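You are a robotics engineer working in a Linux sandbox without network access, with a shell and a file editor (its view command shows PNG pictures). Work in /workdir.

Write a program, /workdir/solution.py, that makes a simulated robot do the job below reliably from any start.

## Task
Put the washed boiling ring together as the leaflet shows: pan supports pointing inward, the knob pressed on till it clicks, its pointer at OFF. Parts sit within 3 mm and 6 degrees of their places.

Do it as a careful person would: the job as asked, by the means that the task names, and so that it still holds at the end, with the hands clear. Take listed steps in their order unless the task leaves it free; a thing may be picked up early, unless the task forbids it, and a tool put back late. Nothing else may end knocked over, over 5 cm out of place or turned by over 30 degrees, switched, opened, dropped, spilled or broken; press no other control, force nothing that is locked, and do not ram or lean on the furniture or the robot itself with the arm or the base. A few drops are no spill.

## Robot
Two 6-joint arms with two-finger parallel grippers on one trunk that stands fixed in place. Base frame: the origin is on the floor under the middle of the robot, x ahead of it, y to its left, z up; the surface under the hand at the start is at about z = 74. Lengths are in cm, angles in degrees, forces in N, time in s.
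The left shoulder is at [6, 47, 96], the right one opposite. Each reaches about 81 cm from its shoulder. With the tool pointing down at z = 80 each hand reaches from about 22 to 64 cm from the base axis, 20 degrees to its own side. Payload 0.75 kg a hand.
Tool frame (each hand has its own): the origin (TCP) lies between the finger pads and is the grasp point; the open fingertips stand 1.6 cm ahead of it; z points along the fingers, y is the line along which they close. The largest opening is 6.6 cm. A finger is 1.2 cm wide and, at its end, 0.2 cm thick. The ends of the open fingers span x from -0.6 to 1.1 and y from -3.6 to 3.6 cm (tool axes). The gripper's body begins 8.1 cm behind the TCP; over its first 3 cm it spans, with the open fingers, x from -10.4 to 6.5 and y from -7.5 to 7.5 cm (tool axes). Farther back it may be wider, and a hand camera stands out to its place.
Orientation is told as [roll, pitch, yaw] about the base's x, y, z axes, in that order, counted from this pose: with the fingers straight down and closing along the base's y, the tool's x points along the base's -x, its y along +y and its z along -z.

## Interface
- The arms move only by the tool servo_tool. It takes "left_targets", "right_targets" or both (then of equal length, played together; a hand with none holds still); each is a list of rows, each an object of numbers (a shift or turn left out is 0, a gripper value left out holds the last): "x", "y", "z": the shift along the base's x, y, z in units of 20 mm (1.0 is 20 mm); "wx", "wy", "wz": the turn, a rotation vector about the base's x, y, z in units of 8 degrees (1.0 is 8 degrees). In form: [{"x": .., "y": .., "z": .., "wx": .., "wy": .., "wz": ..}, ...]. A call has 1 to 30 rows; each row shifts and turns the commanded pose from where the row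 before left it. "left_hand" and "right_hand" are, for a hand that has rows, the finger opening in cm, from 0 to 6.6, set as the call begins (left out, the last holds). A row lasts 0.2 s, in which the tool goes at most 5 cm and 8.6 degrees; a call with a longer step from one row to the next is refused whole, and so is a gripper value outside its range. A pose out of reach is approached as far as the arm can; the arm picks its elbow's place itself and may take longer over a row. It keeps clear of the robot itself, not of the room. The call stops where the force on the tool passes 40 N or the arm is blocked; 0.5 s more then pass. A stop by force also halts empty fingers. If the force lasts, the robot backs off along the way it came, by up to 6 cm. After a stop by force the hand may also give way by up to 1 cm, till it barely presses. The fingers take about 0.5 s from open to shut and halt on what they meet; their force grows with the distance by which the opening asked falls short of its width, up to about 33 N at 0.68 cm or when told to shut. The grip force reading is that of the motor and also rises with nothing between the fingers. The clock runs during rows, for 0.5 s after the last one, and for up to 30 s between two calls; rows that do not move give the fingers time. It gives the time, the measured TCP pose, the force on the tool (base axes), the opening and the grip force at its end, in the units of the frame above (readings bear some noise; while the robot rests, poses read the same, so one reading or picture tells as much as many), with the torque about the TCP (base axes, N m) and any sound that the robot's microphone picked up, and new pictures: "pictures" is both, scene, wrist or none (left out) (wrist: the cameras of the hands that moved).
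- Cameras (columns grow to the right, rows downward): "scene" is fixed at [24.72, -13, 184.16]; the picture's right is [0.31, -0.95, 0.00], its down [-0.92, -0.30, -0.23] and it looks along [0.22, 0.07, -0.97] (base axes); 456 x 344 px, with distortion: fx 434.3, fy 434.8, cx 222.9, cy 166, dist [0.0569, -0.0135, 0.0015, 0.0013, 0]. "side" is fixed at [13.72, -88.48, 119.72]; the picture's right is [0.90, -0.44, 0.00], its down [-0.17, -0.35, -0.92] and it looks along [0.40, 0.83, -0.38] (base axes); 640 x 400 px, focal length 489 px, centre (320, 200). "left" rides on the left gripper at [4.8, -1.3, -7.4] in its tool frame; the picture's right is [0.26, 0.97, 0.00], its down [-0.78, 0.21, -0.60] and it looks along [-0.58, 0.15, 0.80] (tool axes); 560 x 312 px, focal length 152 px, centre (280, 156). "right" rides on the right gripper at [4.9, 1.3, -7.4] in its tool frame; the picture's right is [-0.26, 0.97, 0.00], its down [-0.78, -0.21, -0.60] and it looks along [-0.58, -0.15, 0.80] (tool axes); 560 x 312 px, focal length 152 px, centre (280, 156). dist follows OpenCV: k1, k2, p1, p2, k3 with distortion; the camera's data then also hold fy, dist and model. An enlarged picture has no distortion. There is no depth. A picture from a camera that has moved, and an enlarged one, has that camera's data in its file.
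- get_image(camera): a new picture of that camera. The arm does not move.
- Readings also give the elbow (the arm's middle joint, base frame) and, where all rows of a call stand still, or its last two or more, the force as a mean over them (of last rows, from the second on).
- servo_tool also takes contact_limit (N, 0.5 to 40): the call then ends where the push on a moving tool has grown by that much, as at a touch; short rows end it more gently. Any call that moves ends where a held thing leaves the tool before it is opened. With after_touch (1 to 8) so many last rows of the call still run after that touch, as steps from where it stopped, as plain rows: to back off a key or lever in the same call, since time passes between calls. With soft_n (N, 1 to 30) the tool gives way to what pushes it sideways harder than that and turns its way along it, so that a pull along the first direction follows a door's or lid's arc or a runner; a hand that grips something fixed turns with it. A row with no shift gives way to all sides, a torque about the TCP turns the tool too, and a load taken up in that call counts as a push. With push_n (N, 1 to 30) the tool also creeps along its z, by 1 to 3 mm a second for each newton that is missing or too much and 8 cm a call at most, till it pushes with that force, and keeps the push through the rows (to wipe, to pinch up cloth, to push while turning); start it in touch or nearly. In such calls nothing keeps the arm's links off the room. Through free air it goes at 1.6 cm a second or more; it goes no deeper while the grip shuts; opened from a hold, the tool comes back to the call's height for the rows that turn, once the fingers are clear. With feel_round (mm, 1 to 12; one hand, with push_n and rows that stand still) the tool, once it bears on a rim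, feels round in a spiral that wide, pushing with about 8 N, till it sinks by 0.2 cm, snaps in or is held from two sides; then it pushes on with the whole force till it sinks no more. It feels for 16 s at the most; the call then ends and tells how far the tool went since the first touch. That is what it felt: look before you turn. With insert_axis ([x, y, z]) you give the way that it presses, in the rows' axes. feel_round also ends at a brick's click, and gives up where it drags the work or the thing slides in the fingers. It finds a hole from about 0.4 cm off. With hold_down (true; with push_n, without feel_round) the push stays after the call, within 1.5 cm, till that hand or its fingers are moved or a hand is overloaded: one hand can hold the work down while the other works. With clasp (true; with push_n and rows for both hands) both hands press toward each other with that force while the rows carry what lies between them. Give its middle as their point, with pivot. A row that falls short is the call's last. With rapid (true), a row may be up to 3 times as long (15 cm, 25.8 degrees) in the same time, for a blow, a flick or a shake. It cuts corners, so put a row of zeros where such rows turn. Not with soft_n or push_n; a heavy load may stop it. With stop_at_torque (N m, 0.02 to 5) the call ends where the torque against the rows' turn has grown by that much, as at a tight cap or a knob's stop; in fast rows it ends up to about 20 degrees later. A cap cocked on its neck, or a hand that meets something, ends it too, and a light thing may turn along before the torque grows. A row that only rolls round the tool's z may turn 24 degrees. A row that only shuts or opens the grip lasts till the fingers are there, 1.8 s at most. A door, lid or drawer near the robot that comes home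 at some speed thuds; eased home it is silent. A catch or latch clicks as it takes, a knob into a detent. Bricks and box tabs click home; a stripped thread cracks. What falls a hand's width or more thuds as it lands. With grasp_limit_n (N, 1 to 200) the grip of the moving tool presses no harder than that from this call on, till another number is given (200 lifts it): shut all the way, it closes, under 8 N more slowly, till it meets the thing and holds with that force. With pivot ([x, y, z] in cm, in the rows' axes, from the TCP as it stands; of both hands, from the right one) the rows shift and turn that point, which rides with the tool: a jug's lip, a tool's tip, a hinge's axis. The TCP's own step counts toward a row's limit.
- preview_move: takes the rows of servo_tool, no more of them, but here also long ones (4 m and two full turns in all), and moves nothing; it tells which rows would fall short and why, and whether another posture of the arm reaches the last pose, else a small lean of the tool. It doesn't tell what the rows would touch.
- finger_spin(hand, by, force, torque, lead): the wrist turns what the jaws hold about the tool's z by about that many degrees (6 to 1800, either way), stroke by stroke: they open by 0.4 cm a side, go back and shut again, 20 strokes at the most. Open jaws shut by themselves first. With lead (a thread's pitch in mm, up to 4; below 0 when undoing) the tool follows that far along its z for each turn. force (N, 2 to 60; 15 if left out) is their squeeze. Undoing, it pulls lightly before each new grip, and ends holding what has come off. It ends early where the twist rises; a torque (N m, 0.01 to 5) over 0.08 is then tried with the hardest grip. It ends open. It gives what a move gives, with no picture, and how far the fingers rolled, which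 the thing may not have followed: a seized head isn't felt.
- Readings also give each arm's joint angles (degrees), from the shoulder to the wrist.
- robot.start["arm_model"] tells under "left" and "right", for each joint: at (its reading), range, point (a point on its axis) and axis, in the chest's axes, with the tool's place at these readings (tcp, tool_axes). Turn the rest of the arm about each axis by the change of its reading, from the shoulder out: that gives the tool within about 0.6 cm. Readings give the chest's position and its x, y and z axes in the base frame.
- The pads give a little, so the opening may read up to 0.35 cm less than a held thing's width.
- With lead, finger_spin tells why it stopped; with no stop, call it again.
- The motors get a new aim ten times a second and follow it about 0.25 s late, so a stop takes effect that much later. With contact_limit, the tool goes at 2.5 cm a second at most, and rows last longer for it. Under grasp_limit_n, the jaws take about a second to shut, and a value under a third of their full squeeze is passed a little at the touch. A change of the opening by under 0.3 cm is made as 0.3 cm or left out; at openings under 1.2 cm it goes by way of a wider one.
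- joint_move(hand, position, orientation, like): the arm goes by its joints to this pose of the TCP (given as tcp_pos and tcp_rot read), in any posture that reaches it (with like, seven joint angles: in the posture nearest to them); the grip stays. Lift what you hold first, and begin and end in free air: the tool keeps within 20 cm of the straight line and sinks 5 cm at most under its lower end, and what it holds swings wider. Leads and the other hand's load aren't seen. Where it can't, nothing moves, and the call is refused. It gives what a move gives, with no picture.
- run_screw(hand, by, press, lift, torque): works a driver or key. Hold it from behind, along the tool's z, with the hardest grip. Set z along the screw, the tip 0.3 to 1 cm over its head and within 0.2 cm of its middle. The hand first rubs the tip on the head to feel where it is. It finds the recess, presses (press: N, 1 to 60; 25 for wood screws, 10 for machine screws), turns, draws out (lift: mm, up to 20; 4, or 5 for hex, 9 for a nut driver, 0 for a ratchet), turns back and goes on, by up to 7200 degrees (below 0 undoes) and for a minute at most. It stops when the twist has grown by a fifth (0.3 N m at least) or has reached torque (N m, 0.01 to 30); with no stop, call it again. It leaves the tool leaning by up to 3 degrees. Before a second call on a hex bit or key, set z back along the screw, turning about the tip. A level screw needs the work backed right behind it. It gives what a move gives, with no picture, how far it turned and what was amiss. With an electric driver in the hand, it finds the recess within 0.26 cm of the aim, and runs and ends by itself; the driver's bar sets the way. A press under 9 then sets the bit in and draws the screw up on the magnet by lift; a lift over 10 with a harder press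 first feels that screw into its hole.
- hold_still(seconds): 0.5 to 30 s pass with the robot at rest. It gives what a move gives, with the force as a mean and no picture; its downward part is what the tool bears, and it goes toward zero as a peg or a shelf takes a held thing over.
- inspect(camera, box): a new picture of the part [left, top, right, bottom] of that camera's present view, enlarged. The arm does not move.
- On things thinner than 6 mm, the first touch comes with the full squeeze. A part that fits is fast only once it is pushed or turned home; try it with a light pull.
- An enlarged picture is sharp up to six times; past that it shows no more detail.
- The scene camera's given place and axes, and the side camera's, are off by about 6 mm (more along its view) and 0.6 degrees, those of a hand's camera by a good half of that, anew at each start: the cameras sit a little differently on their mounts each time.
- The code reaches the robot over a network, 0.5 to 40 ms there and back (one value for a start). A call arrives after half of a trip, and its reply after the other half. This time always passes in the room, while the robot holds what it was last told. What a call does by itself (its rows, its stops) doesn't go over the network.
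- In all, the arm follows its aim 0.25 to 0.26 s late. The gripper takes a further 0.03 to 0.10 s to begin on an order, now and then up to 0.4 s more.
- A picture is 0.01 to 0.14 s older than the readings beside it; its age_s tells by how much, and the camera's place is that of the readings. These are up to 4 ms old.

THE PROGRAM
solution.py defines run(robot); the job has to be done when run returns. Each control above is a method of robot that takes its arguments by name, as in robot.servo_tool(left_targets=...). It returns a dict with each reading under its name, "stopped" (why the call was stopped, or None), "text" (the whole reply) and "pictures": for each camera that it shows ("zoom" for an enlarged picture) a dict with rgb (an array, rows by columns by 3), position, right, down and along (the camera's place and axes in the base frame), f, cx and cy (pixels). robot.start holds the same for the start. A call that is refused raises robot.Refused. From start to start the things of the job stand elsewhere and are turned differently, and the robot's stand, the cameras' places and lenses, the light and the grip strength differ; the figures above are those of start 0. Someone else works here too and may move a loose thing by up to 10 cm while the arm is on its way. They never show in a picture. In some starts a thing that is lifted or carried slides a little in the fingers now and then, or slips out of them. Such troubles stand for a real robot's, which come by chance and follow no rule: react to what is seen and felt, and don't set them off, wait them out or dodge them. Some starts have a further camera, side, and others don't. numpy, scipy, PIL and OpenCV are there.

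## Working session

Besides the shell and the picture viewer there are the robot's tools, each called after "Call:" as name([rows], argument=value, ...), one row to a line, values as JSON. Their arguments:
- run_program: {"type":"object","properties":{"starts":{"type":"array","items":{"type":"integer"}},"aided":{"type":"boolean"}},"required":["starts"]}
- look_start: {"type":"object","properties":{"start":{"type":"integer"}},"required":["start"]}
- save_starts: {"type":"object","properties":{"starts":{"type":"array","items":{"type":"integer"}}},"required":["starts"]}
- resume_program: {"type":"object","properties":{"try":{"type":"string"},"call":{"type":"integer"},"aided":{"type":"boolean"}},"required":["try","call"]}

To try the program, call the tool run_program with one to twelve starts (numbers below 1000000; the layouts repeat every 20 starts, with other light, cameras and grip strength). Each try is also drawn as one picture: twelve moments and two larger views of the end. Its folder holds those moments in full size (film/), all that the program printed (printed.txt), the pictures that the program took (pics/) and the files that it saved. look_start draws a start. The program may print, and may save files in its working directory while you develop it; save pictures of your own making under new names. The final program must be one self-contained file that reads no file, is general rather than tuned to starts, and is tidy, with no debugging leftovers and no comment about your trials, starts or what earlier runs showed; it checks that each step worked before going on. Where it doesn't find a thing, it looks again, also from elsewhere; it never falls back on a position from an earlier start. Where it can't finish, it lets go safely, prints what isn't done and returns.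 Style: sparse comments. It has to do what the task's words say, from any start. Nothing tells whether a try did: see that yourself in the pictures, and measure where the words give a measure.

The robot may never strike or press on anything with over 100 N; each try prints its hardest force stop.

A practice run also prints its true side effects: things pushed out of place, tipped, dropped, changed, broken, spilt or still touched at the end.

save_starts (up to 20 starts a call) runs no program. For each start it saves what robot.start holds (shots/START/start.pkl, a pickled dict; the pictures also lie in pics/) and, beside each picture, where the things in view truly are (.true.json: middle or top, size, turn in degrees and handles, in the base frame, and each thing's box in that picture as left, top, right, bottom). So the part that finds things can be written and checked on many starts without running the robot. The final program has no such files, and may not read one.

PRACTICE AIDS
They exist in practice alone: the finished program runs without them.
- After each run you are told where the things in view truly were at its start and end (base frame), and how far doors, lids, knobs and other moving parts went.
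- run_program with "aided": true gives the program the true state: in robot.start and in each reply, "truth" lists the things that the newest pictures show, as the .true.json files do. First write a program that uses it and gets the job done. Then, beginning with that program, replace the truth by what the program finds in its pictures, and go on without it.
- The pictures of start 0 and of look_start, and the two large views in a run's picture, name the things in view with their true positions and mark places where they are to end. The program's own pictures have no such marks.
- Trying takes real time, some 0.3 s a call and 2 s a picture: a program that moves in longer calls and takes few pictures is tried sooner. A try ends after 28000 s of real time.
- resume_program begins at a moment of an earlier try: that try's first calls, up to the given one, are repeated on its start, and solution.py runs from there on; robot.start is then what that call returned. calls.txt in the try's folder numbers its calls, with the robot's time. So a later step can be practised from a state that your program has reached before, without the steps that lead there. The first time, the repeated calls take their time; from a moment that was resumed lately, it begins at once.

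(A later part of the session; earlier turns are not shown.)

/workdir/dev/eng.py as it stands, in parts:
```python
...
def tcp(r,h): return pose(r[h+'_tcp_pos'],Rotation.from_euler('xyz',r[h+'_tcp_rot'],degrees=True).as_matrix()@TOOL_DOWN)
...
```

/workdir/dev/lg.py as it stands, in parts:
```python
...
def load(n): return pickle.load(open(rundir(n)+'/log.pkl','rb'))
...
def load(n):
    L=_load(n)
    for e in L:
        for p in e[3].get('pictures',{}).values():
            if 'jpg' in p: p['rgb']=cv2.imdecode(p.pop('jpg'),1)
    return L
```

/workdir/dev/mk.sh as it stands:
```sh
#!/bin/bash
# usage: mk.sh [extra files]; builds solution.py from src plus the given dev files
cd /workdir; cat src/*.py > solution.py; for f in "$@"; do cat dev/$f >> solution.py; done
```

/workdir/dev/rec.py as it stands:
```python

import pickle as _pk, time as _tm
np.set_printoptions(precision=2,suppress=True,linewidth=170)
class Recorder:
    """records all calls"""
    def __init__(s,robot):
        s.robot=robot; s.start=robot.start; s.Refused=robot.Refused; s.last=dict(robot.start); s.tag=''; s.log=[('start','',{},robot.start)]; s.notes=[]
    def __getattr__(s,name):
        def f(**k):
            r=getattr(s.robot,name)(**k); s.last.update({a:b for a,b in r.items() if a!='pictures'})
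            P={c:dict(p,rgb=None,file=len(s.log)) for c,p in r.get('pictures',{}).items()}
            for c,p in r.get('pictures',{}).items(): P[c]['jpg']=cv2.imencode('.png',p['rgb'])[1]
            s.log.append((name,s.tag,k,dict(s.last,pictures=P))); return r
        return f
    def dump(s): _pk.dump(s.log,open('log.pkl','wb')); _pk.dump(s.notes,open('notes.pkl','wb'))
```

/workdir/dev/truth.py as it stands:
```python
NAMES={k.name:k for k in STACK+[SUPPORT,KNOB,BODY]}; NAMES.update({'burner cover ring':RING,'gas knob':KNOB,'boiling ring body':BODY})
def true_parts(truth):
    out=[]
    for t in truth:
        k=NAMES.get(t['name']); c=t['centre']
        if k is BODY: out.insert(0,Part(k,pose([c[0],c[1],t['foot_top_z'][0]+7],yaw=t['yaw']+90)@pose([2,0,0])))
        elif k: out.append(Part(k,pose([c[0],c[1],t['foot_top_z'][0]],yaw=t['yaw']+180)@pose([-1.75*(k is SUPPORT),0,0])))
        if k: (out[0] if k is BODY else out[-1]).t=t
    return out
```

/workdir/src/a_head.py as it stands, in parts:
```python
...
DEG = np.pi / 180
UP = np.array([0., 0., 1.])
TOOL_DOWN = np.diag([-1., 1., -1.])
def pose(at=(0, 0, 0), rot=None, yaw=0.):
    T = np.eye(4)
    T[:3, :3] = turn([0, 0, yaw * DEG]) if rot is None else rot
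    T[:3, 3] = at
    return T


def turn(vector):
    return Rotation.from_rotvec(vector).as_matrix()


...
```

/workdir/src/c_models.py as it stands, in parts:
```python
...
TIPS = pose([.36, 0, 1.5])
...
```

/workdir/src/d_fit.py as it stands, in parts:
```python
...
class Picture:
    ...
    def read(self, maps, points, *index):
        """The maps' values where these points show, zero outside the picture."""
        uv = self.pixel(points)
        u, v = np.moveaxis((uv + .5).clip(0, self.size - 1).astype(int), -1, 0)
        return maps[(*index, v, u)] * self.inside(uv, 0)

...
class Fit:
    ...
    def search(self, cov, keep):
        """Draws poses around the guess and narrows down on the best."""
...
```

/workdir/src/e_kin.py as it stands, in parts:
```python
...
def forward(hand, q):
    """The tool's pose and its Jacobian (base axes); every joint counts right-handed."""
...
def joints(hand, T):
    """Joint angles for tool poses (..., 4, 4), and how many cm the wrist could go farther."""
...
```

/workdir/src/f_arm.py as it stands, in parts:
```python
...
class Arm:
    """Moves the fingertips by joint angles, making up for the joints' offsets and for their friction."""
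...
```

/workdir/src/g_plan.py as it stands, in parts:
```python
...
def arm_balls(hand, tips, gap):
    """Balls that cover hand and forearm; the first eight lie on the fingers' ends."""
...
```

```bash
cd /workdir; cat runs/016_start1/dbg.txt | cut -c1-170 | grep -v '^   body'; cat dev/vw.py dev/lg.py dev/pl.py dev/sv.py dev/eng.py
```

```text
CAL left [-0.75 0.12 0.00 1.58 -1.15 -0.77] [49.64 10.60 80.98] tilt 0.0 yaw 1.0 true [49.40 10.63 81.00] tilt 0.0 yaw 1.0
CAL right [-2.17 -0.35 -0.04 4.45 3.09 -1.10] [49.30 10.36 80.96] tilt 0.0 yaw 0.2 true [49.40 10.63 81.00] tilt 0.0 yaw 1.0
TAKE drip dish left lean 0 w 0.3 at [34.53 38.74 73.96] tilt 0.0 yaw -30.7 #45 t=98
   part #49 m=0.89 n=319 d[-0.0 -0.2 0.0 -0.3 0.1 -0.0] [-14.74 28.31 -7.00] tilt 0.3 yaw -30.9  TRUE c[-14.61 28.42 -6.10] err[-0.13 -0.11 0.00] tilt 0
   part #53 m=0.86 n=327 d[0.0 0.0 0.1 0.3 -0.2 0.0] [-14.72 28.33 -6.91] tilt 0.1 yaw -30.9  TRUE c[-14.61 28.42 -6.10] err[-0.12 -0.09 0.09] tilt 0
   load q 0.65/0.66 m=0.82 n=372 gap 0.08 [-15.02 28.76 -4.04] tilt 2.4 yaw -31.5  TRUE c[-14.90 28.83 -3.20] err[-0.15 -0.09 0.06] tilt 2
 SEAT [0.00 0.00 0.00] tilt 0.0 yaw 0.0
   load q 0.61/0.61 m=0.80 n=365 gap 0.08 [-0.18 0.12 3.53] tilt 0.9 yaw 0.1  TRUE c[-0.20 0.07 4.40] err[0.03 0.06 0.03] tilt 1
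   load q 0.61/0.61 m=0.80 n=364 gap 0.08 [-0.07 0.07 3.04] tilt 0.2 yaw 0.1  TRUE c[-0.10 0.07 3.90] err[0.03 0.01 0.04] tilt 0
   load q 0.62/0.62 m=0.80 n=362 gap 0.08 [0.20 -0.08 2.48] tilt 0.3 yaw 0.1  TRUE c[0.20 -0.14 3.30] err[0.00 0.06 0.08] tilt 0
   dip #78 short 0.24 F [-8 5 0]
   pressed #79 [-0.18 0.07 0.23] F [6 -3 10]
   load q 0.52/0.45 m=0.68 n=356 gap 0.08 [-0.11 0.07 0.02] tilt 0.3 yaw 0.2  TRUE c[-0.10 0.07 0.90] err[-0.01 0.00 0.02] tilt 0
   part #87 m=0.82 n=286 d[-0.1 0.1 -0.0 -0.2 0.0 -0.0] [-0.09 0.05 -0.02] tilt 0.4 yaw -0.0  TRUE c[-0.10 0.07 0.90] err[0.01 -0.01 -0.02] tilt 0
TAKE burner head left lean -14 w 2.6 at [54.56 33.60 73.97] tilt 0.0 yaw -10.7 #87 t=145
   part #91 m=0.85 n=663 d[-0.1 -0.2 -0.0 -0.2 0.3 0.0] [5.16 23.13 -7.00] tilt 0.3 yaw -10.8  TRUE c[5.20 23.08 -4.50] err[-0.04 0.05 -0.00] tilt 0
   part #95 m=0.85 n=724 d[-0.0 -0.0 0.0 0.0 0.0 0.0] [5.12 23.13 -6.98] tilt 0.3 yaw -10.8  TRUE c[5.20 23.08 -4.50] err[-0.07 0.06 0.02] tilt 0
   load q 0.59/0.59 m=0.84 n=610 gap 2.50 [5.06 23.28 -4.38] tilt 0.4 yaw -11.1  TRUE c[5.21 23.18 -1.90] err[-0.13 0.09 0.02] tilt 0
 SEAT [0.00 0.00 0.40] tilt 0.0 yaw -40.0
   load q 0.52/0.52 m=0.75 n=570 gap 2.50 [-0.30 -0.31 5.52] tilt 0.4 yaw -40.1  TRUE c[-0.31 -0.33 8.00] err[0.02 0.01 0.02] tilt 0
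   load q 0.56/0.56 m=0.77 n=575 gap 2.50 [0.12 0.38 3.20] tilt 0.4 yaw -39.9  TRUE c[0.11 0.36 5.70] err[0.02 0.01 -0.00] tilt 0
   settle False #116 [0.32 -0.13 0.57]
   load q 0.57/0.57 m=0.78 n=575 gap 2.50 [0.31 -0.12 2.57] tilt 0.4 yaw -39.9  TRUE c[0.30 -0.14 5.10] err[-0.01 0.02 -0.03] tilt 1
   dip #123 short 0.00 F [0 0 1]
   pressed #124 [0.07 -0.03 0.16] F [-0 0 13]
   load q 0.61/0.61 m=0.83 n=603 gap 2.50 [0.04 -0.03 0.40] tilt 0.1 yaw -40.0  TRUE c[-0.00 -0.03 2.90] err[0.05 0.00 0.00] tilt 0
   part #132 m=0.86 n=731 d[0.0 -0.0 0.0 -0.2 0.2 0.0] [0.01 -0.02 0.42] tilt 0.2 yaw -39.9  TRUE c[-0.00 -0.03 2.90] err[0.02 0.01 0.02] tilt 0
TAKE large flame crown left lean -21 w 1.8 at [35.34 -10.16 73.97] tilt 0.0 yaw 119.3 #132 t=194
   part #137 m=0.84 n=593 d[0.1 -0.3 -0.1 -0.2 0.1 -0.0] [-13.94 -20.21 -7.08] tilt 0.2 yaw 119.0  TRUE c[-14.05 -20.19 -5.90] err[0.11 -0.01 -0.08] tilt 0
   part #141 m=0.76 n=745 d[0.1 -0.0 0.1 -0.1 -0.0 0.0] [-13.96 -20.13 -7.02] tilt 0.3 yaw 119.0  TRUE c[-14.05 -20.19 -5.90] err[0.09 0.07 -0.02] tilt 0
   load q 0.51/0.51 m=0.75 n=637 gap 1.72 [-14.39 -19.63 -5.16] tilt 1.8 yaw 119.4  TRUE c[-14.45 -19.69 -4.00] err[0.06 0.02 -0.06] tilt 2
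 SEAT [0.00 0.00 2.80] tilt 0.0 yaw 120.0
   load q 0.47/0.53 #155 m=0.78 n=489 d[-0.0 -0.0 0.0 -1.3 0.8 -0.0] gap 1.68 [0.09 0.16 8.86] tilt 1.8 yaw 119.8  TRUE c[0.10 0.06 10.00] err[-0.05 0.10 -0.05] tilt 2
   load q 0.50/0.50 m=0.75 n=499 gap 1.68 [-0.16 -0.07 5.35] tilt 0.4 yaw 120.0  TRUE c[-0.20 -0.13 6.50] err[0.04 0.07 -0.05] tilt 1
   load q 0.53/0.53 m=0.79 n=520 gap 1.68 [0.15 -0.07 4.33] tilt 0.2 yaw 120.0  TRUE c[0.10 -0.14 5.40] err[0.05 0.06 0.03] tilt 0
   dip #168 short 0.52 F [-3 2 -1]
   load q 0.55/0.55 m=0.80 n=537 gap 1.68 [0.05 -0.16 3.65] tilt 0.8 yaw 120.1  TRUE c[-0.00 -0.23 4.80] err[0.07 0.07 -0.05] tilt 1
   part #176 m=0.80 n=671 d[-0.0 -0.1 0.0 0.1 -0.2 0.0] [0.03 0.01 2.78] tilt 0.0 yaw 120.1  TRUE c[-0.00 -0.03 3.90] err[0.03 0.05 -0.02] tilt 0
TAKE cover ring right lean -42 w 1.7 at [56.15 -10.66 74.00] tilt 0.0 yaw -110.7 #177 t=251
   part #182 m=0.91 n=385 d[-0.1 0.3 0.4 0.3 0.7 0.1] [6.91 -21.01 -6.74] tilt 0.6 yaw -111.1  TRUE c[6.74 -20.76 -6.60] err[0.16 -0.25 0.29] tilt 0
   part #186 m=0.95 n=413 d[0.1 0.1 0.0 0.2 -0.3 -0.0] [6.92 -21.09 -6.72] tilt 0.5 yaw -111.1  TRUE c[6.74 -20.76 -6.60] err[0.18 -0.33 0.31] tilt 0
   load q 0.60/0.60 m=0.78 n=297 gap 1.68 [6.63 -21.31 -4.48] tilt 0.5 yaw -110.7  TRUE c[6.53 -21.05 -4.30] err[0.10 -0.26 0.25] tilt 0
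 SEAT [0.00 0.00 4.42] tilt 0.0 yaw -150.0
   load q 0.63/0.63 m=0.94 n=267 gap 1.68 [-0.11 0.29 12.20] tilt 1.3 yaw -150.5  TRUE c[-0.10 0.27 12.50] err[-0.01 0.01 0.13] tilt 1
   load q 0.63/0.63 m=0.92 n=278 gap 1.68 [0.07 -0.01 6.24] tilt 0.2 yaw -150.3  TRUE c[0.10 -0.04 6.60] err[-0.03 0.03 0.07] tilt 0
   load q 0.64/0.63 m=0.90 n=280 gap 1.68 [-0.02 0.02 5.37] tilt 0.5 yaw -149.9  TRUE c[-0.00 -0.03 5.80] err[-0.02 0.06 0.00] tilt 0
   settle False #215 [0.05 0.14 0.43]
   dip #216 short 0.26 F [-5 -10 1]
   load q 0.53/0.56 m=0.88 n=246 gap 1.68 [-0.01 -0.06 4.86] tilt 0.6 yaw -150.2  TRUE c[-0.00 -0.13 5.20] err[-0.01 0.07 0.09] tilt 0
   part #224 m=0.97 n=351 d[-0.2 -0.2 -0.0 -0.3 0.3 -0.0] [-0.01 0.23 4.40] tilt 0.2 yaw -150.1  TRUE c[-0.10 0.27 4.90] err[0.08 -0.04 -0.07] tilt 0
TAKE small flame crown left lean -14 w 4.6 at [58.70 45.12 73.96] tilt 0.0 yaw -0.7 #226 t=316
   part #230 m=0.77 n=337 d[-0.3 -0.4 -0.1 -0.3 0.3 -0.0] [9.22 34.55 -7.06] tilt 0.4 yaw -0.7  TRUE c[9.30 34.51 -5.30] err[-0.07 0.05 -0.06] tilt 0
   part #234 m=0.68 n=363 d[0.0 0.0 0.0 -0.0 0.0 0.0] [9.22 34.57 -7.04] tilt 0.4 yaw -0.7  TRUE c[9.30 34.51 -5.30] err[-0.07 0.07 -0.04] tilt 0
   load q 0.56/0.56 m=0.70 n=383 gap 4.51 [9.23 34.59 -4.35] tilt 0.6 yaw -0.4  TRUE c[9.40 34.51 -2.60] err[-0.16 0.10 -0.05] tilt 0
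 SEAT [0.00 0.00 2.80] tilt 0.0 yaw -40.0
   load q 0.51/0.51 m=0.68 n=276 gap 4.51 [-0.02 -0.44 8.74] tilt 0.9 yaw -40.0  TRUE c[-0.11 -0.33 10.40] err[0.10 -0.12 0.04] tilt 0
   load q 0.53/0.53 m=0.70 n=318 gap 4.51 [-0.07 0.40 6.26] tilt 0.2 yaw -40.0  TRUE c[-0.09 0.47 8.00] err[0.03 -0.07 -0.04] tilt 0
   settle False #254 [0.23 -0.29 0.55]
   load q 0.54/0.54 m=0.71 n=294 gap 4.51 [0.27 -0.32 6.01] tilt 0.6 yaw -40.1  TRUE c[0.20 -0.24 7.70] err[0.06 -0.07 0.01] tilt 1
   dip #262 short 0.27 F [-0 1 2]
   pressed #263 [0.07 -0.07 0.17] F [4 -3 10]
   load q 0.55/0.56 m=0.72 n=341 gap 4.49 [0.01 -0.06 2.83] tilt 1.5 yaw -40.4  TRUE c[-0.00 -0.03 4.50] err[0.04 -0.06 0.02] tilt 0
   part #271 m=0.69 n=344 d[0.1 -0.0 0.1 0.4 1.2 -0.0] [-0.03 -0.01 2.75] tilt 0.4 yaw -40.0  TRUE c[-0.00 -0.03 4.50] err[-0.02 0.01 -0.05] tilt 0
TAKE burner cap left lean -28 w 5.0 at [69.48 32.52 73.90] tilt 0.0 yaw -10.7 #271 t=371
   part #275 m=0.94 n=139 d[-0.8 -0.4 -0.2 -0.1 0.4 0.0] [19.64 21.90 -7.11] tilt 0.4 yaw -10.5  TRUE c[19.89 21.92 -6.20] err[-0.24 -0.02 -0.06] tilt 0
   part #279 m=0.78 n=240 d[0.1 0.0 0.0 0.4 0.0 -0.0] [19.77 21.89 -7.09] tilt 0.5 yaw -10.6  TRUE c[19.89 21.92 -6.20] err[-0.11 -0.03 -0.04] tilt 0
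   load q 0.47/0.47 m=0.76 n=262 gap 4.87 [19.68 22.09 -4.68] tilt 0.6 yaw -10.6  TRUE c[19.69 22.12 -3.80] err[-0.02 -0.04 -0.03] tilt 0
 SEAT [0.00 0.00 5.55] tilt 0.0 yaw -50.0
   load q 0.60/0.60 m=0.90 n=159 gap 4.87 [-0.08 -0.12 10.37] tilt 0.3 yaw -49.8  TRUE c[-0.30 0.17 11.10] err[0.21 -0.29 0.12] tilt 0
   load q 0.56/0.56 m=0.88 n=197 gap 4.87 [0.13 0.15 7.45] tilt 0.2 yaw -50.6  TRUE c[-0.09 0.37 8.20] err[0.23 -0.22 0.10] tilt 0
   load q 0.55/0.55 m=0.91 n=222 gap 4.87 [0.05 0.09 6.70] tilt 0.8 yaw -50.3  TRUE c[-0.10 0.27 7.50] err[0.14 -0.17 0.05] tilt 0
   dip #308 short 0.41 F [-1 2 2]
   pressed #309 [0.05 -0.03 0.20] F [2 -0 5]
   load q 0.54/0.54 m=0.86 n=256 gap 4.87 [0.07 -0.11 5.55] tilt 0.3 yaw -50.0  TRUE c[-0.10 0.07 6.40] err[0.18 -0.18 -0.00] tilt 0
   part #317 m=0.88 n=238 d[-0.0 -0.0 0.0 0.4 0.3 -0.0] [-0.07 0.01 5.58] tilt 0.6 yaw -50.0  TRUE c[-0.10 0.07 6.40] err[0.03 -0.07 0.03] tilt 0
TAKE pan support right lean -21 w 0.8 at [46.75 -21.76 73.88] tilt 0.0 yaw 77.1 #319 t=435
   part #323 m=0.95 n=277 d[0.4 0.1 0.2 -0.3 -0.3 -0.8] [-2.22 -31.89 -6.82] tilt 0.3 yaw 76.4  TRUE c[-2.32 -30.00 -2.90] err[0.50 -0.20 0.24] tilt 0 yaw 77
   part #327 m=0.92 n=279 d[0.0 0.0 -0.0 -0.0 0.0 0.0] [-2.22 -31.88 -6.83] tilt 0.3 yaw 76.4  TRUE c[-2.32 -30.00 -2.90] err[0.49 -0.19 0.22] tilt 0 yaw 77
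   load q 0.75/0.75 m=0.95 n=258 gap 0.76 [-2.41 -32.11 -4.36] tilt 0.8 yaw 76.0  TRUE c[-2.43 -30.20 -0.30] err[0.45 -0.16 0.07] tilt 0 yaw 77
 SEAT [-8.32 -8.32 0.00] tilt 0.0 yaw 45.0
   load q 0.49/0.69 #340 m=0.95 n=229 d[0.2 0.0 -0.6 -0.1 -2.3 0.1] gap 0.76 [-8.61 -8.14 4.85] tilt 1.7 yaw 45.1  TRUE c[-7.52 -7.00 9.10] err[0.05 0.02 -0.05] tilt 2 ya
   load q 0.54/0.61 #344 m=0.84 n=222 d[0.1 0.0 -0.5 -0.0 -1.1 -0.2] gap 0.76 [-8.19 -8.29 1.57] tilt 1.1 yaw 44.4  TRUE c[-7.02 -7.11 5.80] err[0.02 -0.00 -0.05] tilt 1 
   load q 0.58/0.51 m=0.82 n=187 gap 0.76 [-8.21 -8.16 1.49] tilt 1.1 yaw 44.8  TRUE c[-7.02 -7.01 5.70] err[-0.01 0.05 -0.03] tilt 1 yaw 45
   dip #355 short -0.02 F [-5 -10 -3]
   load q 0.56/0.58 m=0.78 n=208 gap 0.76 [-8.31 -8.39 -0.01] tilt 0.6 yaw 44.9  TRUE c[-7.03 -7.21 4.20] err[-0.06 0.02 -0.04] tilt 1 yaw 45
   part #363 m=0.86 n=251 d[-0.1 -0.1 0.5 -0.8 -0.8 -0.9] [-8.37 -8.40 0.45] tilt 1.2 yaw 44.2  TRUE c[-7.02 -7.11 4.10] err[-0.18 -0.07 0.53] tilt 0 yaw 45
TAKE pan support right lean -45 w 4.4 at [32.40 -22.71 73.90] tilt 0.0 yaw 75.6 #363 t=484
   part #369 m=0.96 n=112 d[0.0 0.3 -0.2 -0.3 -0.4 -0.1] [-16.90 -33.03 -7.12] tilt 0.5 yaw 75.5  TRUE c[-16.44 -30.95 -2.90] err[-0.05 -0.40 -0.06] tilt 0 yaw 75
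   part #373 m=0.87 n=259 d[-0.2 -0.3 0.2 0.2 1.1 -0.8] [-16.66 -33.25 -6.93] tilt 0.6 yaw 74.7  TRUE c[-16.44 -30.95 -2.90] err[0.25 -0.57 0.10] tilt 0 yaw 75
   load q 0.65/0.65 m=0.79 n=258 gap 4.37 [-16.65 -33.17 -3.79] tilt 0.2 yaw 75.0  TRUE c[-16.34 -31.05 0.30] err[0.14 -0.41 0.05] tilt 0 yaw 75
 SEAT [8.32 -8.32 0.00] tilt 0.0 yaw 135.0
   load q 0.63/0.63 m=0.82 n=238 gap 4.37 [8.29 -8.80 6.70] tilt 2.6 yaw 135.2  TRUE c[6.97 -7.36 10.90] err[0.18 -0.05 -0.07] tilt 2 yaw 135
   load q 0.57/0.58 m=0.75 n=239 gap 4.37 [8.03 -8.28 1.85] tilt 0.6 yaw 134.9  TRUE c[6.68 -7.05 6.00] err[0.11 0.06 -0.02] tilt 1 yaw 134
   load q 0.57/0.57 m=0.76 n=243 gap 4.37 [8.53 -8.23 1.49] tilt 0.6 yaw 135.1  TRUE c[7.08 -7.06 5.70] err[0.20 0.02 -0.05] tilt 1 yaw 135
   dip #401 short 0.58 F [-7 -8 2]
   load q 0.63/0.56 m=0.87 n=212 gap 4.37 [8.22 -8.18 0.65] tilt 0.5 yaw 134.9  TRUE c[6.88 -7.06 4.80] err[0.10 0.16 -0.01] tilt 0 yaw 135
   load q 0.61/0.61 m=0.82 n=235 gap 4.37 [8.10 -8.36 1.32] tilt 0.4 yaw 135.0  TRUE c[6.88 -7.16 5.50] err[-0.01 0.06 -0.04] tilt 0 yaw 135
   load q 0.56/0.55 m=0.75 n=242 gap 4.37 [8.49 -8.25 1.41] tilt 1.0 yaw 134.7  TRUE c[7.18 -7.16 5.60] err[0.04 0.10 -0.04] tilt 1 yaw 135
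   dip #418 short 0.71 F [-5 -4 3]
   load q 0.59/0.57 m=0.80 n=229 gap 4.37 [8.31 -8.30 0.73] tilt 0.6 yaw 135.1  TRUE c[6.97 -7.26 4.90] err[0.08 0.16 -0.02] tilt 1 yaw 135
   load q 0.62/0.62 m=0.77 n=238 gap 4.37 [8.17 -8.57 1.29] tilt 0.8 yaw 134.8  TRUE c[6.97 -7.36 5.50] err[0.01 0.07 -0.06] tilt 1 yaw 135
   load q 0.61/0.61 m=0.77 n=238 gap 4.37 [8.31 -8.29 1.21] tilt 0.1 yaw 134.9  TRUE c[7.08 -7.16 5.40] err[-0.01 0.11 -0.05] tilt 0 yaw 135
   dip #437 short 0.52 F [-10 -8 2]
   pressed #438 [-0.01 -0.01 0.19] F [-6 -4 2]
   load q 0.54/0.55 m=0.76 n=248 gap 4.37 [8.23 -8.33 -0.03] tilt 0.5 yaw 134.8  TRUE c[7.08 -7.16 4.20] err[-0.05 0.10 -0.08] tilt 1 yaw 135
   part #446 m=0.88 n=259 d[0.0 -0.1 -0.1 -0.1 -0.0 0.1] [8.33 -8.28 -0.07] tilt 0.3 yaw 134.9  TRUE c[6.98 -7.16 4.10] err[0.11 0.14 -0.02] tilt 0 yaw 135
TAKE pan support right lean -7 w 0.8 at [39.51 -22.92 73.89] tilt 0.0 yaw 99.0 #446 t=577
   part #451 m=0.93 n=214 d[0.8 0.0 -0.0 -0.4 -0.3 -0.5] [-9.71 -32.57 -7.03] tilt 0.5 yaw 98.5  TRUE c[-10.05 -31.16 -2.90] err[0.05 0.30 0.03] tilt 0 yaw 99
   part #455 m=0.85 n=286 d[-0.2 -0.0 0.0 0.1 0.1 -0.0] [-9.67 -32.73 -7.02] tilt 0.4 yaw 98.5  TRUE c[-10.05 -31.16 -2.90] err[0.09 0.14 0.04] tilt 0 yaw 99
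   load q 0.68/0.68 m=0.87 n=234 gap 0.76 [-9.88 -32.71 -4.22] tilt 0.5 yaw 98.9  TRUE c[-10.25 -31.16 -0.10] err[0.06 0.17 0.03] tilt 0 yaw 99
 LAY [32.00 -9.00 73.89] tilt 0.0 yaw -40.0
   load q 0.75/0.76 m=0.92 n=236 gap 0.76 [-17.10 -19.38 -4.98] tilt 0.5 yaw -40.1  TRUE c[-15.66 -20.46 -0.60] err[-0.07 -0.06 -0.25] tilt 1 yaw -40
   dip #472 short 0.09 F [-3 -4 0]
TAKE pan support left lean -21 w 0.8 at [32.00 -9.00 73.89] tilt 0.0 yaw -40.0 #477 t=636
   part #482 m=0.90 n=254 d[0.0 0.6 -0.1 0.7 0.6 0.3] [-16.62 -19.01 -7.05] tilt 0.8 yaw -39.8  TRUE c[-15.56 -20.27 -2.90] err[0.28 0.07 -0.02] tilt 0 yaw -40
   part #486 m=0.90 n=279 d[0.1 -0.0 0.1 0.3 -0.0 0.1] [-16.58 -19.07 -7.01] tilt 1.1 yaw -39.7  TRUE c[-15.56 -20.27 -2.90] err[0.30 0.00 0.02] tilt 0 yaw -40
   load q 0.58/0.59 m=0.87 n=234 gap 0.76 [-16.79 -18.66 -5.22] tilt 2.6 yaw -39.8  TRUE c[-15.65 -19.86 -1.00] err[0.29 -0.08 -0.15] tilt 1 yaw -40
 SEAT [-8.32 8.32 0.00] tilt 0.0 yaw -45.0
   load q 0.59/0.59 m=0.83 n=210 gap 0.76 [-8.53 8.84 10.11] tilt 0.5 yaw -44.6  TRUE c[-7.47 7.70 14.30] err[0.15 -0.09 -0.03] tilt 2 yaw -45
   load q 0.58/0.59 m=0.85 n=206 gap 0.76 [-8.26 8.25 1.97] tilt 0.7 yaw -45.0  TRUE c[-7.08 7.09 6.20] err[0.01 -0.04 -0.06] tilt 2 yaw -45
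   load q 0.58/0.58 m=0.85 n=203 gap 0.76 [-8.16 8.11 1.41] tilt 0.2 yaw -45.1  TRUE c[-6.98 6.89 5.70] err[0.04 -0.02 -0.13] tilt 1 yaw -45
   dip #511 short 0.25 F [-2 1 -1]
   pressed #512 [0.00 0.05 0.18] F [5 -5 -4]
   load q 0.59/0.60 m=0.79 n=198 gap 0.76 [-8.33 8.37 -0.04] tilt 0.3 yaw -44.8  TRUE c[-7.18 7.09 4.30] err[0.07 0.06 -0.18] tilt 1 yaw -45
   part #520 m=0.89 n=264 d[-0.0 0.0 0.0 0.1 0.3 0.0] [-8.34 8.34 0.04] tilt 0.5 yaw -45.0  TRUE c[-7.08 7.09 4.10] err[-0.01 -0.02 0.07] tilt 0 yaw -45
TAKE pan support right lean -45 w 4.4 at [65.76 -15.03 73.91] tilt 0.0 yaw 108.4 #521 t=695
   part #526 m=0.90 n=322 d[0.4 0.2 -0.0 -0.4 0.2 0.5] [16.32 -25.03 -7.02] tilt 0.5 yaw 108.9  TRUE c[15.59 -23.51 -2.90] err[0.13 0.14 0.03] tilt 0 yaw 109
   part #530 m=0.88 n=262 d[-0.1 -0.0 0.1 0.5 -0.1 0.3] [16.35 -25.09 -6.94] tilt 0.1 yaw 109.2  TRUE c[15.59 -23.51 -2.90] err[0.19 0.08 0.11] tilt 0 yaw 109
   load q 0.63/0.63 m=0.79 n=257 gap 4.37 [15.93 -25.30 -5.08] tilt 2.0 yaw 109.3  TRUE c[15.39 -23.71 -1.00] err[0.09 0.12 0.06] tilt 2 yaw 109
 LAY [35.00 3.00 80.91] tilt 0.0 yaw 100.0
Traceback (most recent call last):
  File "solution.py", line 1257, in run
    try: _main(_R)
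         ~~~~~^^^^
  File "solution.py", line 1262, in _main
    def _main(R): Job(R).assemble()
                  ~~~~~~~~~~~~~~~^^
  File "solution.py", line 1170, in assemble
    self.move_one(kind)
    ~~~~~~~~~~~~~^^^^^^
  File "solution.py", line 1164, in move_one
    self.lay_down(arm, grip, end)
    ~~~~~~~~~~~~~^^^^^^^^^^^^^^^^
  File "solution.py", line 1222, in g
    try: r=f(s,*a,**k)
           ~^^^^^^^^^^
  File "solution.py", line 1137, in lay_down
    self.travel(arm, pose(2 * UP) @ place @ inv(arm.held))
    ~~~~~~~~~~~^^^^^^^^^^^^^^^^^^^^^^^^^^^^^^^^^^^^^^^^^^^
  File "solution.py", line 1062, in travel
    arm.line(ends[0])
    ~~~~~~~~^^^^^^^^^
  File "solution.py", line 1222, in g
    try: r=f(s,*a,**k)
           ~^^^^^^^^^^
  File "solution.py", line 636, in line
    self.follow([self.solve(in_reach(self.hand, start @ nudge(step * (i + 1) / count))) for i in range(count)],
    ~~~~~~~~~~~^^^^^^^^^^^^^^^^^^^^^^^^^^^^^^^^^^^^^^^^^^^^^^^^^^^^^^^^^^^^^^^^^^^^^^^^^^^^^^^^^^^^^^^^^^^^^^^^
  File "solution.py", line 624, in follow
    self.send(aims + aims[-1:], speed, gap)
    ~~~~~~~~~^^^^^^^^^^^^^^^^^^^^^^^^^^^^^^
  File "solution.py", line 1222, in g
    try: r=f(s,*a,**k)
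           ~^^^^^^^^^^
  File "solution.py", line 610, in send
    raise Trouble(f"the {self.hand} arm stopped: {self.reply['stopped']}")
<run_path>.Trouble: the right arm stopped: stopped in row 6 (right hand): the held thing left the tool; the commanded pose is now the measured one

from eng import *
import sys
exec(open('truth.py').read())
def notes(n): return pickle.load(open(rundir(n)+'/notes.pkl','rb'))
def shp(l,gap): return [(finger_shapes(gap) if a=='fingers' else NAMES[a].shapes,b) for a,b in l]
def npics(L,N): 
    c=N['call']; out=[]
    while L[c][0] in('inspect','get_image'): out.insert(0,Picture(list(L[c][3]['pictures'].values())[0])); c-=1
    return out
def draw(L,NS,call,which=-1,raw=False):
    ns=[N for N in NS if N['call']==call]; p=npics(L,ns[0])[which]; im=p.rgb.copy()
    for N,col in zip(ns,[(0,255,0),(255,0,255),(0,255,255)]):
        if not raw: overlay(p,shp(N['things'],N['gap']),N['pose'],shp(N['screens'],N['gap']),col,im)
    cv2.putText(im,str(call),(4,16),0,.55,(255,255,0),2); return im
if __name__=='__main__':
    L=load(sys.argv[1]); NS=notes(sys.argv[1])
    ims=[draw(L,NS,int(a.strip('wr')),0 if 'w' in a else -1,'r' in a) for a in sys.argv[2:]]
    mosaic(ims,2 if len(ims)<7 else 3,scale=1.3 if len(ims)<7 else .9)
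import pickle,cv2,numpy as np,glob
def rundir(n): return glob.glob(f'/workdir/runs/{n}')[0] if isinstance(n,str) else glob.glob(f'/workdir/runs/{int(n):03d}_*')[0]
def load(n): return pickle.load(open(rundir(n)+'/log.pkl','rb'))
def pics(L): 
    return [(i,e[1],c,p,e[3]) for i,e in enumerate(L) for c,p in e[3].get('pictures',{}).items()]
def mosaic(ims,cols,name='a',size=None,scale=1):
    if size is None: size=(int(ims[0].shape[1]*scale),int(ims[0].shape[0]*scale))
    ims=[cv2.resize(i if i.ndim==3 else np.dstack([i]*3),size,interpolation=cv2.INTER_AREA if size[0]<i.shape[1] else cv2.INTER_CUBIC) for i in ims]
    while len(ims)%cols: ims.append(np.zeros_like(ims[0]))
    cv2.imwrite(f'/workdir/v/{name}.png',np.vstack([np.hstack(ims[i:i+cols]) for i in range(0,len(ims),cols)])[...,::-1])
def proj(c,P):
    d=np.asarray(P,float)-c['position']; z=d@c['along']
    return np.stack([c['cx']+c['f']*(d@c['right'])/z,c['cy']+c['f']*(d@c['down'])/z],-1)
def rect(cs,o,ex,ey,xr,yr,s,grid=1):
    xs=np.arange(xr[0],xr[1],1/s); ys=np.arange(yr[1],yr[0],-1/s)
    X,Y=np.meshgrid(xs,ys); P=np.array(o)+X[...,None]*np.array(ex)+Y[...,None]*np.array(ey)
    out=np.zeros(X.shape+(3,),np.uint8)
    for c in cs:
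        uv=(proj(c,P)-0.5).astype(np.float32); h,w=c['rgb'].shape[:2]
        m=(uv[...,0]>0)&(uv[...,0]<w-1)&(uv[...,1]>0)&(uv[...,1]<h-1)
        out[m]=cv2.remap(c['rgb'],uv[...,0],uv[...,1],cv2.INTER_CUBIC)[m]
    for x in np.arange(np.ceil(xr[0]),xr[1],grid):
        for y in np.arange(np.ceil(yr[0]),yr[1],grid):
            cv2.circle(out,(int(round((x-xr[0])*s)),int(round((yr[1]-y)*s))),1,(0,255,255) if x%5 or y%5 else (255,0,0),-1)
    return out
_load=load
def load(n):
    L=_load(n)
    for e in L:
        for p in e[3].get('pictures',{}).values():
            if 'jpg' in p: p['rgb']=cv2.imdecode(p.pop('jpg'),1)
    return L
from eng import *
import json,time,sys
exec(open('truth.py').read())
print([ (g.lean, g.tips[:3,0].round(2), g.tips[:3,2].round(2)) for g in HEAD.grips[:1]])
def dbg(p,seats,parts,B):
    o=[q for q in parts if q is not p]; print("at",p.pose[:3,3],round(yaw_of(p.pose)),"seats",[S[:3,3] for S in seats],"takes",{(h,g.lean,g.width):round(c,1) for (h,g),(c,T) in choices(p.kind,p.pose[None],3,o,74,SIDE).items()},"puts",{(h,g.lean,g.width):round(c,1) for (h,g),(c,T) in choices(p.kind,np.array(seats),3,o,74,SIDE).items()})
for s in map(int,sys.argv[1:]):
    parts=true_parts(json.load(open(f'/workdir/shots/{s}/pics/000_scene.true.json'))['things']); B=parts[0].pose; parts[0].seat=np.eye(4)
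    line=[]; t0=time.time(); socks=[B@S for S in SOCKETS]
    for kind in STACK+[SUPPORT]*4+[KNOB]:
        for it in range(3):
            seats=socks if kind is SUPPORT else [B@pose(STEM,yaw=90)] if kind is KNOB else [B@pose(kind.loose*UP)]
            ways=[(plan(p,seats,parts,B),p) for p in parts if p.kind is kind and p.seat is None]
            w,p=min(ways,key=lambda w:w[0][0])
            if not np.isfinite(w[0]): line.append(f'{kind.name[-5:]}:FAIL'); dbg(p,seats,parts,B); p.seat=1; break
            line.append(f"{kind.name.split()[0][:3]+kind.name.split()[-1][:1]}:{w[1][0]}{w[2].lean}{'e' if w[2].width==4.4 else ''}({w[0]:.1f})"+('' if w[5] else '>')); p.pose=w[4]
            if w[5]:
                p.seat=1; socks=[S for S in socks if norm(S[:3,3]-w[4][:3,3])>1]; break
    print(s,B[:2,3].round(),round(B[2,3],1),round(yaw_of(B)),' '.join(line),round(time.time()-t0))
from eng import *
import sys,time
exec(open('truth.py').read())
class Replay:
    def __init__(s,L): s.q=[e for e in L if e[1]=='survey']
    def get_image(s,**k): return s.q.pop(0)[3]
    inspect=get_image
for n in sys.argv[1:]:
    L=load(n); tp=true_parts(L[0][3]['truth']); t0=time.time()
    S=Survey(overhead(Replay(L),74)); sc,B=S.body(74); t1=time.time(); fix=tp[0].pose@inv(B)
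    print(n,'body',round(sc,2),fmt(change(tp[0].pose,B)),round(t1-t0,1))
    ps=S.parts(STACK+[SUPPORT]*4+[KNOB],Part(BODY,B)); o=[]
    for t in tp[1:]:
        c=[p for p in ps if p.kind is t.kind and norm((fix@p.pose-t.pose)[:2,3])<3]
        if not c: o.append(t.kind.name+' MISSING'); continue
        d=(fix@c[0].pose-t.pose)[:3,3]; wrong=max([f[0] for f in S.found if f[2] is t.kind and min(norm((fix@f[1]-u.pose)[:2,3]) for u in tp if u.kind is t.kind)>3],default=0)
        o.append(f"{t.kind.name[:3]} {c[0].score:.2f}/{wrong:.2f} {norm(d[:2]):.1f}"+('' if t.kind.is_round else f" {wrap(yaw_of(fix@c[0].pose)-yaw_of(t.pose)):.0f}°"))
    print('   ',' | '.join(o),round(time.time()-t1,1))
import os,sys
for f in sorted(os.listdir('/workdir/src')):
    if f.endswith('.py'): exec(compile(open('/workdir/src/'+f).read(),f,'exec'))
from lg import *
np.set_printoptions(precision=2,suppress=True,linewidth=170)
def overlay(pic,things,T,screens=(),col=(0,255,0),im=None,sc=1,sp=3):
    if im is None: im=cv2.resize(pic.rgb,None,fx=sc,fy=sc,interpolation=cv2.INTER_CUBIC)
    for _,P,n in samples([pic],things,T,list(screens),sp):
        for u,v in (pic.pixel(apply(T,P))+.5)*sc: im[min(int(v),im.shape[0]-1),min(int(u),im.shape[1]-1)]=col
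    return im
def tcp(r,h): return pose(r[h+'_tcp_pos'],Rotation.from_euler('xyz',r[h+'_tcp_rot'],degrees=True).as_matrix()@TOOL_DOWN)
def fmt(s): return np.r_[s[:3],s[3:]/DEG]
```

```bash
cd /workdir/dev; cat > t5.py <<'E'
from eng import *
import sys
L=load(sys.argv[1]); h=sys.argv[2]
for i in range(int(sys.argv[3]),int(sys.argv[4])):
    n,_,k,r=L[i]
    if n in('servo_tool','hold_still'):
        rows=k.get(h+'_targets',[]); tot=np.sum([[x[a] for a in('x','y','z','wx','wy','wz')] for x in rows],0)*[2,2,2,8,8,8] if rows else ''
        q,m=joints(h,tcp(r,h))
        print(i,n[:5],len(rows),tot,np.array(r[h+'_tcp_pos']),np.array(r[h+'_tcp_rot']),'q',np.array(r[h+'_joint angles']),'m %.1f'%m,'F',np.array(r[h+'_force']),r['stopped'] or '')
print(L[int(sys.argv[4])-5][3]['text'])
E
python t5.py 016_start3 right 140 160
```

```text
140 servo 0  [ 20.73 -50.77 107.82] [-3.8 -3.8 -1.1] q [-10.2 -42.4   0.  121.8  -3.2  96.2  -9.5] m 26.1 F [ 0.2 -0.2  1.5] 
141 servo 27 [ 10.35  31.54 -22.07 -40.18  14.53 147.6 ] [ 30.96 -19.57  85.74] [ -2.2  28.9 151.9] q [ 62.8  14.3   0.  118.5 -38.   51.9 -64.5] m 24.7 F [-2.7 -3.8  1.3] 
142 hold_ 0  [ 30.95 -19.58  85.7 ] [ -2.   28.9 152. ] q [ 62.8  14.4   0.  118.5 -38.   52.  -64.6] m 24.6 F [-2.2 -4.9  0.8] 
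145 servo 7 [-0.33 -0.25 -7.01  0.07  0.63  0.13] [ 30.94 -19.48  79.88] [ -2.3  28.6 152. ] q [ 62.7  22.8   0.  120.1 -43.7  43.9 -56. ] m 24.1 F [0.2 1.2 2.8] 
146 hold_ 0  [ 30.93 -19.5   79.86] [ -2.2  28.6 152.1] q [ 62.7  22.8   0.  120.1 -43.7  43.9 -56. ] m 24.0 F [-0.6  1.4  2.8] 
149 servo 6 [ 0.67 -0.53 -2.37  0.55  0.5  -0.13] [ 30.97 -19.67  79.75] [ -2.2  28.6 152.2] q [ 62.5  22.8   0.  120.4 -44.   43.6 -55.9] m 24.1 F [0.6 1.7 4.1] 
150 servo 5 [ 0.3  -0.32 -2.29  0.67  0.85  0.02] [ 30.97 -19.7   79.73] [ -2.2  28.6 152.2] q [ 62.5  22.9   0.  120.5 -44.   43.5 -55.8] m 24.1 F [0.  1.9 3.4] 
151 servo 5 [ 0.1  -0.4  -2.31  0.7   1.23 -0.02] [ 30.96 -19.72  79.72] [ -2.2  28.6 152.2] q [ 62.5  22.9   0.  120.5 -44.   43.5 -55.8] m 24.1 F [-0.5  0.2  3. ] 
152 servo 5 [-0.12 -0.53 -2.33  0.68  1.63 -0.09] [ 30.95 -19.72  79.7 ] [ -2.1  28.6 152.2] q [ 62.5  22.9   0.  120.5 -44.   43.5 -55.8] m 24.1 F [0.2 1.5 2.5] 
153 servo 8 [ 0.03 -0.85 -3.72  1.53  2.9  -0.24] [ 30.95 -19.74  79.69] [ -2.1  28.6 152.2] q [ 62.5  22.9   0.  120.6 -44.   43.5 -55.8] m 24.1 F [-0.1  1.5  2.4] 
154 servo 7 [-1.06 -1.64 -3.97  0.98  4.48 -0.59] [ 30.94 -19.75  79.68] [ -2.1  28.6 152.2] q [ 62.5  22.9   0.  120.6 -44.   43.5 -55.8] m 24.1 F [0.9 1.3 2.5] 
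155 servo 7 [-1.82 -1.9  -3.76  0.96  5.53 -1.09] [ 30.94 -19.77  79.66] [ -2.   28.6 152.3] q [ 62.5  22.9   0.  120.6 -44.   43.5 -55.8] m 24.1 F [0.3 1.7 2.4] 
156 servo 7 [-2.58 -2.09 -3.39  0.9   6.48 -1.73] [ 30.93 -19.79  79.67] [ -2.   28.6 152.3] q [ 62.5  22.9   0.  120.6 -44.   43.5 -55.8] m 24.1 F [-0.9  0.3  2.3] 
157 servo 7 [-3.3  -2.22 -2.9   0.69  7.36 -2.35] [ 30.93 -19.8   79.66] [ -2.   28.5 152.3] q [ 62.5  22.9   0.  120.6 -44.   43.5 -55.8] m 24.1 F [-0.1  0.5  1.6] 
158 servo 4 [0. 0. 0. 0. 0. 0.] [ 30.96 -19.81  79.66] [ -2.1  28.6 152.2] q [ 62.5  22.9   0.  120.7 -44.2  43.5 -55.6] m 24.1 F [-0.5  0.1  2.6] 
159 servo 11 [ 4.44  2.36  2.9   1.37 -7.1   1.66] [ 35.21 -17.81  82.31] [ -6.7  33.9 151.5] q [ 60.5  23.3   0.  115.  -50.6  45.6 -55.3] m 22.7 F [-3.  -6.1  2.4] 
time: 238.3
left_tcp_pos: [19.49, 50.29, 107.65]
left_tcp_rot: [2.8, -1.4, 2.9]
left_force: [0.6, 0.1, 1.8]
left_wrist_torque: [-0.01, -0.05, 0.0]
left_finger_gap: 4.39
left_grip_force: 0.0
left_joint angles: [-9.9, -43.2, 0.0, 122.3, -2.6, 99.2, -7.5]
left_elbow: [-9.87, 44.2, 122.01]
right_tcp_pos: [30.94, -19.77, 79.66]
right_tcp_rot: [-2.0, 28.6, 152.3]
right_force: [0.3, 1.7, 2.4]
right_wrist_torque: [-0.14, -0.04, -0.11]
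right_finger_gap: 3.3
right_grip_force: 0.1
right_joint angles: [62.5, 22.9, 0.0, 120.6, -44.0, 43.5, -55.8]
right_elbow: [13.89, -31.8, 121.29]
right hand out of reach, approached as far as the arm can: row 2 (row 2: the arm would meet the robot's body; short by 0.9 cm and 1.0 degrees)
right joints allow a turn about the tool's z of: [230.0, 0.0]
chest position: [0.0, -0.01, 96.0]
chest axes: [[1.0, 0.0, 0.0], [0.0, 1.0, 0.0], [0.0, 0.0, 1.0]]
```

View /workdir/start0/pics/000_side.png

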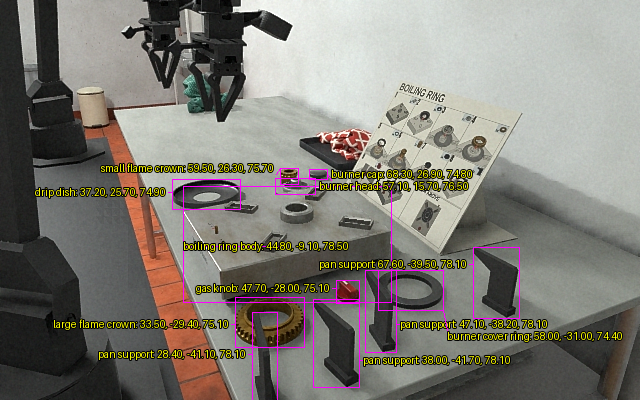

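```bash
cd /workdir/dev; cat > t6.py <<'E'
from eng import *
L=load('016_start3'); r=L[155][3]; T=tcp(r,'right')@TIPS
print(arm_balls('right',T,3.3)[20:])
import glob
for d in sorted(glob.glob('/workdir/runs/*')):
    try: L=pickle.load(open(d+'/log.pkl','rb'))
    except Exception: continue
    c=[(i,l[:150]) for i,e in enumerate(L) if e[0]=='servo_tool' for l in e[3].get('text','').split('\n') if 'out of reach' in l]
    print(d,len(c),c[:2])
print(L[0][3].keys())
E
python t6.py; cat /workdir/runs/016_start1/calls.txt | tail -5
```

```text
[[ 30.62 -12.97  88.61   1.8 ]
 [ 29.22 -15.74  88.52   1.8 ]
 [ 27.83 -18.5   88.42   1.8 ]
 [ 26.44 -21.27  88.33   1.8 ]
 [ 25.04 -24.04  88.23   1.8 ]
 [ 28.44 -11.83  87.27   1.8 ]
 [ 27.05 -14.59  87.18   1.8 ]
 [ 25.65 -17.36  87.08   1.8 ]
 [ 24.26 -20.13  86.99   1.8 ]
 [ 22.86 -22.89  86.89   1.8 ]
 [ 30.89 -21.31  89.2    1.5 ]
 [ 31.88 -19.34  89.27   1.5 ]
 [ 18.42 -13.63  84.47   3.  ]
 [ 20.28 -14.67  87.45   2.6 ]
 [ 25.06 -17.24  92.12   4.3 ]
 [ 22.42 -16.09  97.38   4.8 ]
 [ 20.72 -19.22 102.17   4.64]
 [ 19.02 -22.36 106.95   4.48]
 [ 17.32 -25.5  111.74   4.32]]
/workdir/runs/004_start0 0 []
/workdir/runs/005_start0 0 []
/workdir/runs/006_start0 0 []
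/workdir/runs/007_start0 4 [(170, 'left hand out of reach, approached as far as the arm can: row 9 (row 9: the arm is stretched; short by 0.9 cm and 2.0 degrees)'), (206, 'left hand out of reach, approached as far as the arm can: row 4 (row 4: the arm is stretched; short by 1.1 cm and 5.0 degrees)')]
/workdir/runs/007_start12 8 [(83, 'right hand out of reach, approached as far as the arm can: row 5 (row 5: the arm is stretched; short by 0.5 cm and 1.0 degrees)'), (95, 'right hand out of reach, approached as far as the arm can: row 7 (row 7: joint 2 at its end (1 is at the shoulder); short by 0.9 cm and 6.0 degrees)')]
/workdir/runs/007_start5 5 [(119, 'right hand out of reach, approached as far as the arm can: row 2 (row 2: the arm is stretched; short by 1.9 cm and 7.0 degrees)'), (139, 'right hand out of reach, approached as far as the arm can: row 9 (row 9: the arm is stretched; short by 1.2 cm and 1.0 degrees)')]
/workdir/runs/008_start0 0 []
/workdir/runs/009_start0 0 []
/workdir/runs/009_start13 0 []
/workdir/runs/009_start3 0 []
/workdir/runs/009_start5 0 []
/workdir/runs/010_start0 0 []
/workdir/runs/011_start5 0 []
/workdir/runs/012_start5 0 []
/workdir/runs/013_start5 0 []
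/workdir/runs/014_start0 0 []
/workdir/runs/014_start1 0 []
/workdir/runs/014_start2 0 []
/workdir/runs/014_start3 0 []
/workdir/runs/014_start4 0 []
/workdir/runs/014_start5 0 []
/workdir/runs/014_start6 0 []
/workdir/runs/014_start7 0 []
/workdir/runs/014_start8 0 []
/workdir/runs/014_start9 0 []
/workdir/runs/015_start0 0 []
/workdir/runs/016_start0 0 []
/workdir/runs/016_start1 0 []
/workdir/runs/016_start2 0 []
/workdir/runs/016_start3 10 [(145, "right hand out of reach, approached as far as the arm can: row 6 (row 6: the arm would meet the robot's body; short by 0.9 cm and 0.0 degrees)"), (149, "right hand out of reach, approached as far as the arm can: row 2 (row 2: the arm would meet the robot's body; short by 0.6 cm and 0.0 degrees)")]
dict_keys(['stopped', 'text', 'time', 'left_tcp_pos', 'left_tcp_rot', 'left_force', 'left_wrist_torque', 'left_finger_gap', 'left_grip_force', 'left_joint angles', 'left_elbow', 'right_tcp_pos', 'right_tcp_rot', 'right_force', 'right_wrist_torque', 'right_finger_gap', 'right_grip_force', 'right_joint angles', 'right_elbow', 'chest position', 'chest axes', 'truth', 'pictures', 'arm_model'])
534 713.4 s servo_tool
535 714.4 s hold_still
536 714.5 s get_image
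537 714.5 s inspect
538 717.0 s servo_tool
```

```bash
cd /workdir/dev; cat > x4.py <<'E'
import re
def _main(R):
    arm=Arm(R,'right')
    A=forward('right',arm.read())[0]
    def row(A,B):
        sw=Rotation.from_matrix(B[:3,:3]@A[:3,:3].T).as_rotvec()/DEG
        return dict(zip(('x','y','z','wx','wy','wz'),map(float,np.r_[(B-A)[:3,3]/2,sw/8])))
    first=True
    for yaw,lean in ((0,0),(150,0),(150,28),(90,0),(0,-30)):
      for y in (0,-10,-20,-30,-40):
        o=[]
        for z in (66,72,76,82,90,100,110):
            B=pose([36,y,z],turn(UP*yaw*DEG)@turn([0,lean*DEG,0])@TOOL_DOWN)
            rows=[row(A,B)]+[dict(x=-.6)]*29
            try: t=R.preview_move(right_targets=rows)['text']
            except R.Refused as e: t='REF '+str(e)
            if first: print(t); first=False
            m=re.search(r'row (\d+): ([^;]*); short by ([\d.]+)',t)
            o.append(f"{36-1.2*(int(m[1])-1)+float(m[3]):5.1f}{m[2][-4:]}" if m else t[-9:])
        print(yaw,lean,y,' '.join(o))
E
./mk.sh rec.py truth.py dbg.py x4.py
```

```text
(no output)
```

Call:
run_program(starts=[3], aided=true)

```text
start 3: the program ran to its end; ended at 1 s after 176 calls; force stops 0; side effects: none; picture: runs/017_start3/film.png
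truly, at the start (base frame, cm): boiling ring body middle [50.4, 2.3, 78.5], turned -88.0 degrees; pan support middle [33.1, -31.4, 78.1], turned -100.0 degrees; pan support middle [38.8, -31.6, 78.1], turned -93.0 degrees; pan support middle [51.2, -31.7, 78.1], turned -84.0 degrees; pan support middle [68.7, -28.2, 78.1], turned -56.0 degrees; drip dish middle [35.4, 37.7, 74.9], turned 18.0 degrees; burner head middle [54.2, 24.5, 76.5], turned -87.0 degrees; large flame crown middle [35.9, -18.3, 75.1], turned 1.0 degrees; burner cover ring middle [57.8, -18.6, 74.4], turned -86.0 degrees; small flame crown middle [54.6, 35.7, 75.7], turned 149.0 degrees; burner cap middle [65.6, 30.4, 74.8], turned -110.0 degrees; gas knob middle [46.9, -15.3, 75.1], turned -76.0 degrees
truly, at the end (base frame, cm): boiling ring body middle [50.4, 2.3, 78.5], turned -88.0 degrees; pan support middle [33.1, -31.4, 78.1], turned -100.0 degrees; pan support middle [38.8, -31.6, 78.1], turned -93.0 degrees; pan support middle [51.2, -31.7, 78.1], turned -84.0 degrees; pan support middle [68.7, -28.2, 78.1], turned -56.0 degrees; drip dish middle [35.4, 37.7, 74.9], turned 18.0 degrees; burner head middle [54.2, 24.5, 76.5], turned -87.0 degrees; large flame crown middle [35.9, -18.3, 75.1], turned 1.0 degrees; burner cover ring middle [57.8, -18.6, 74.4], turned -86.0 degrees; small flame crown middle [54.6, 35.7, 75.7], turned 149.0 degrees; burner cap middle [65.6, 30.4, 74.8], turned -110.0 degrees; gas knob middle [46.9, -15.3, 75.1], turned -76.0 degrees
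done cpu 0
```

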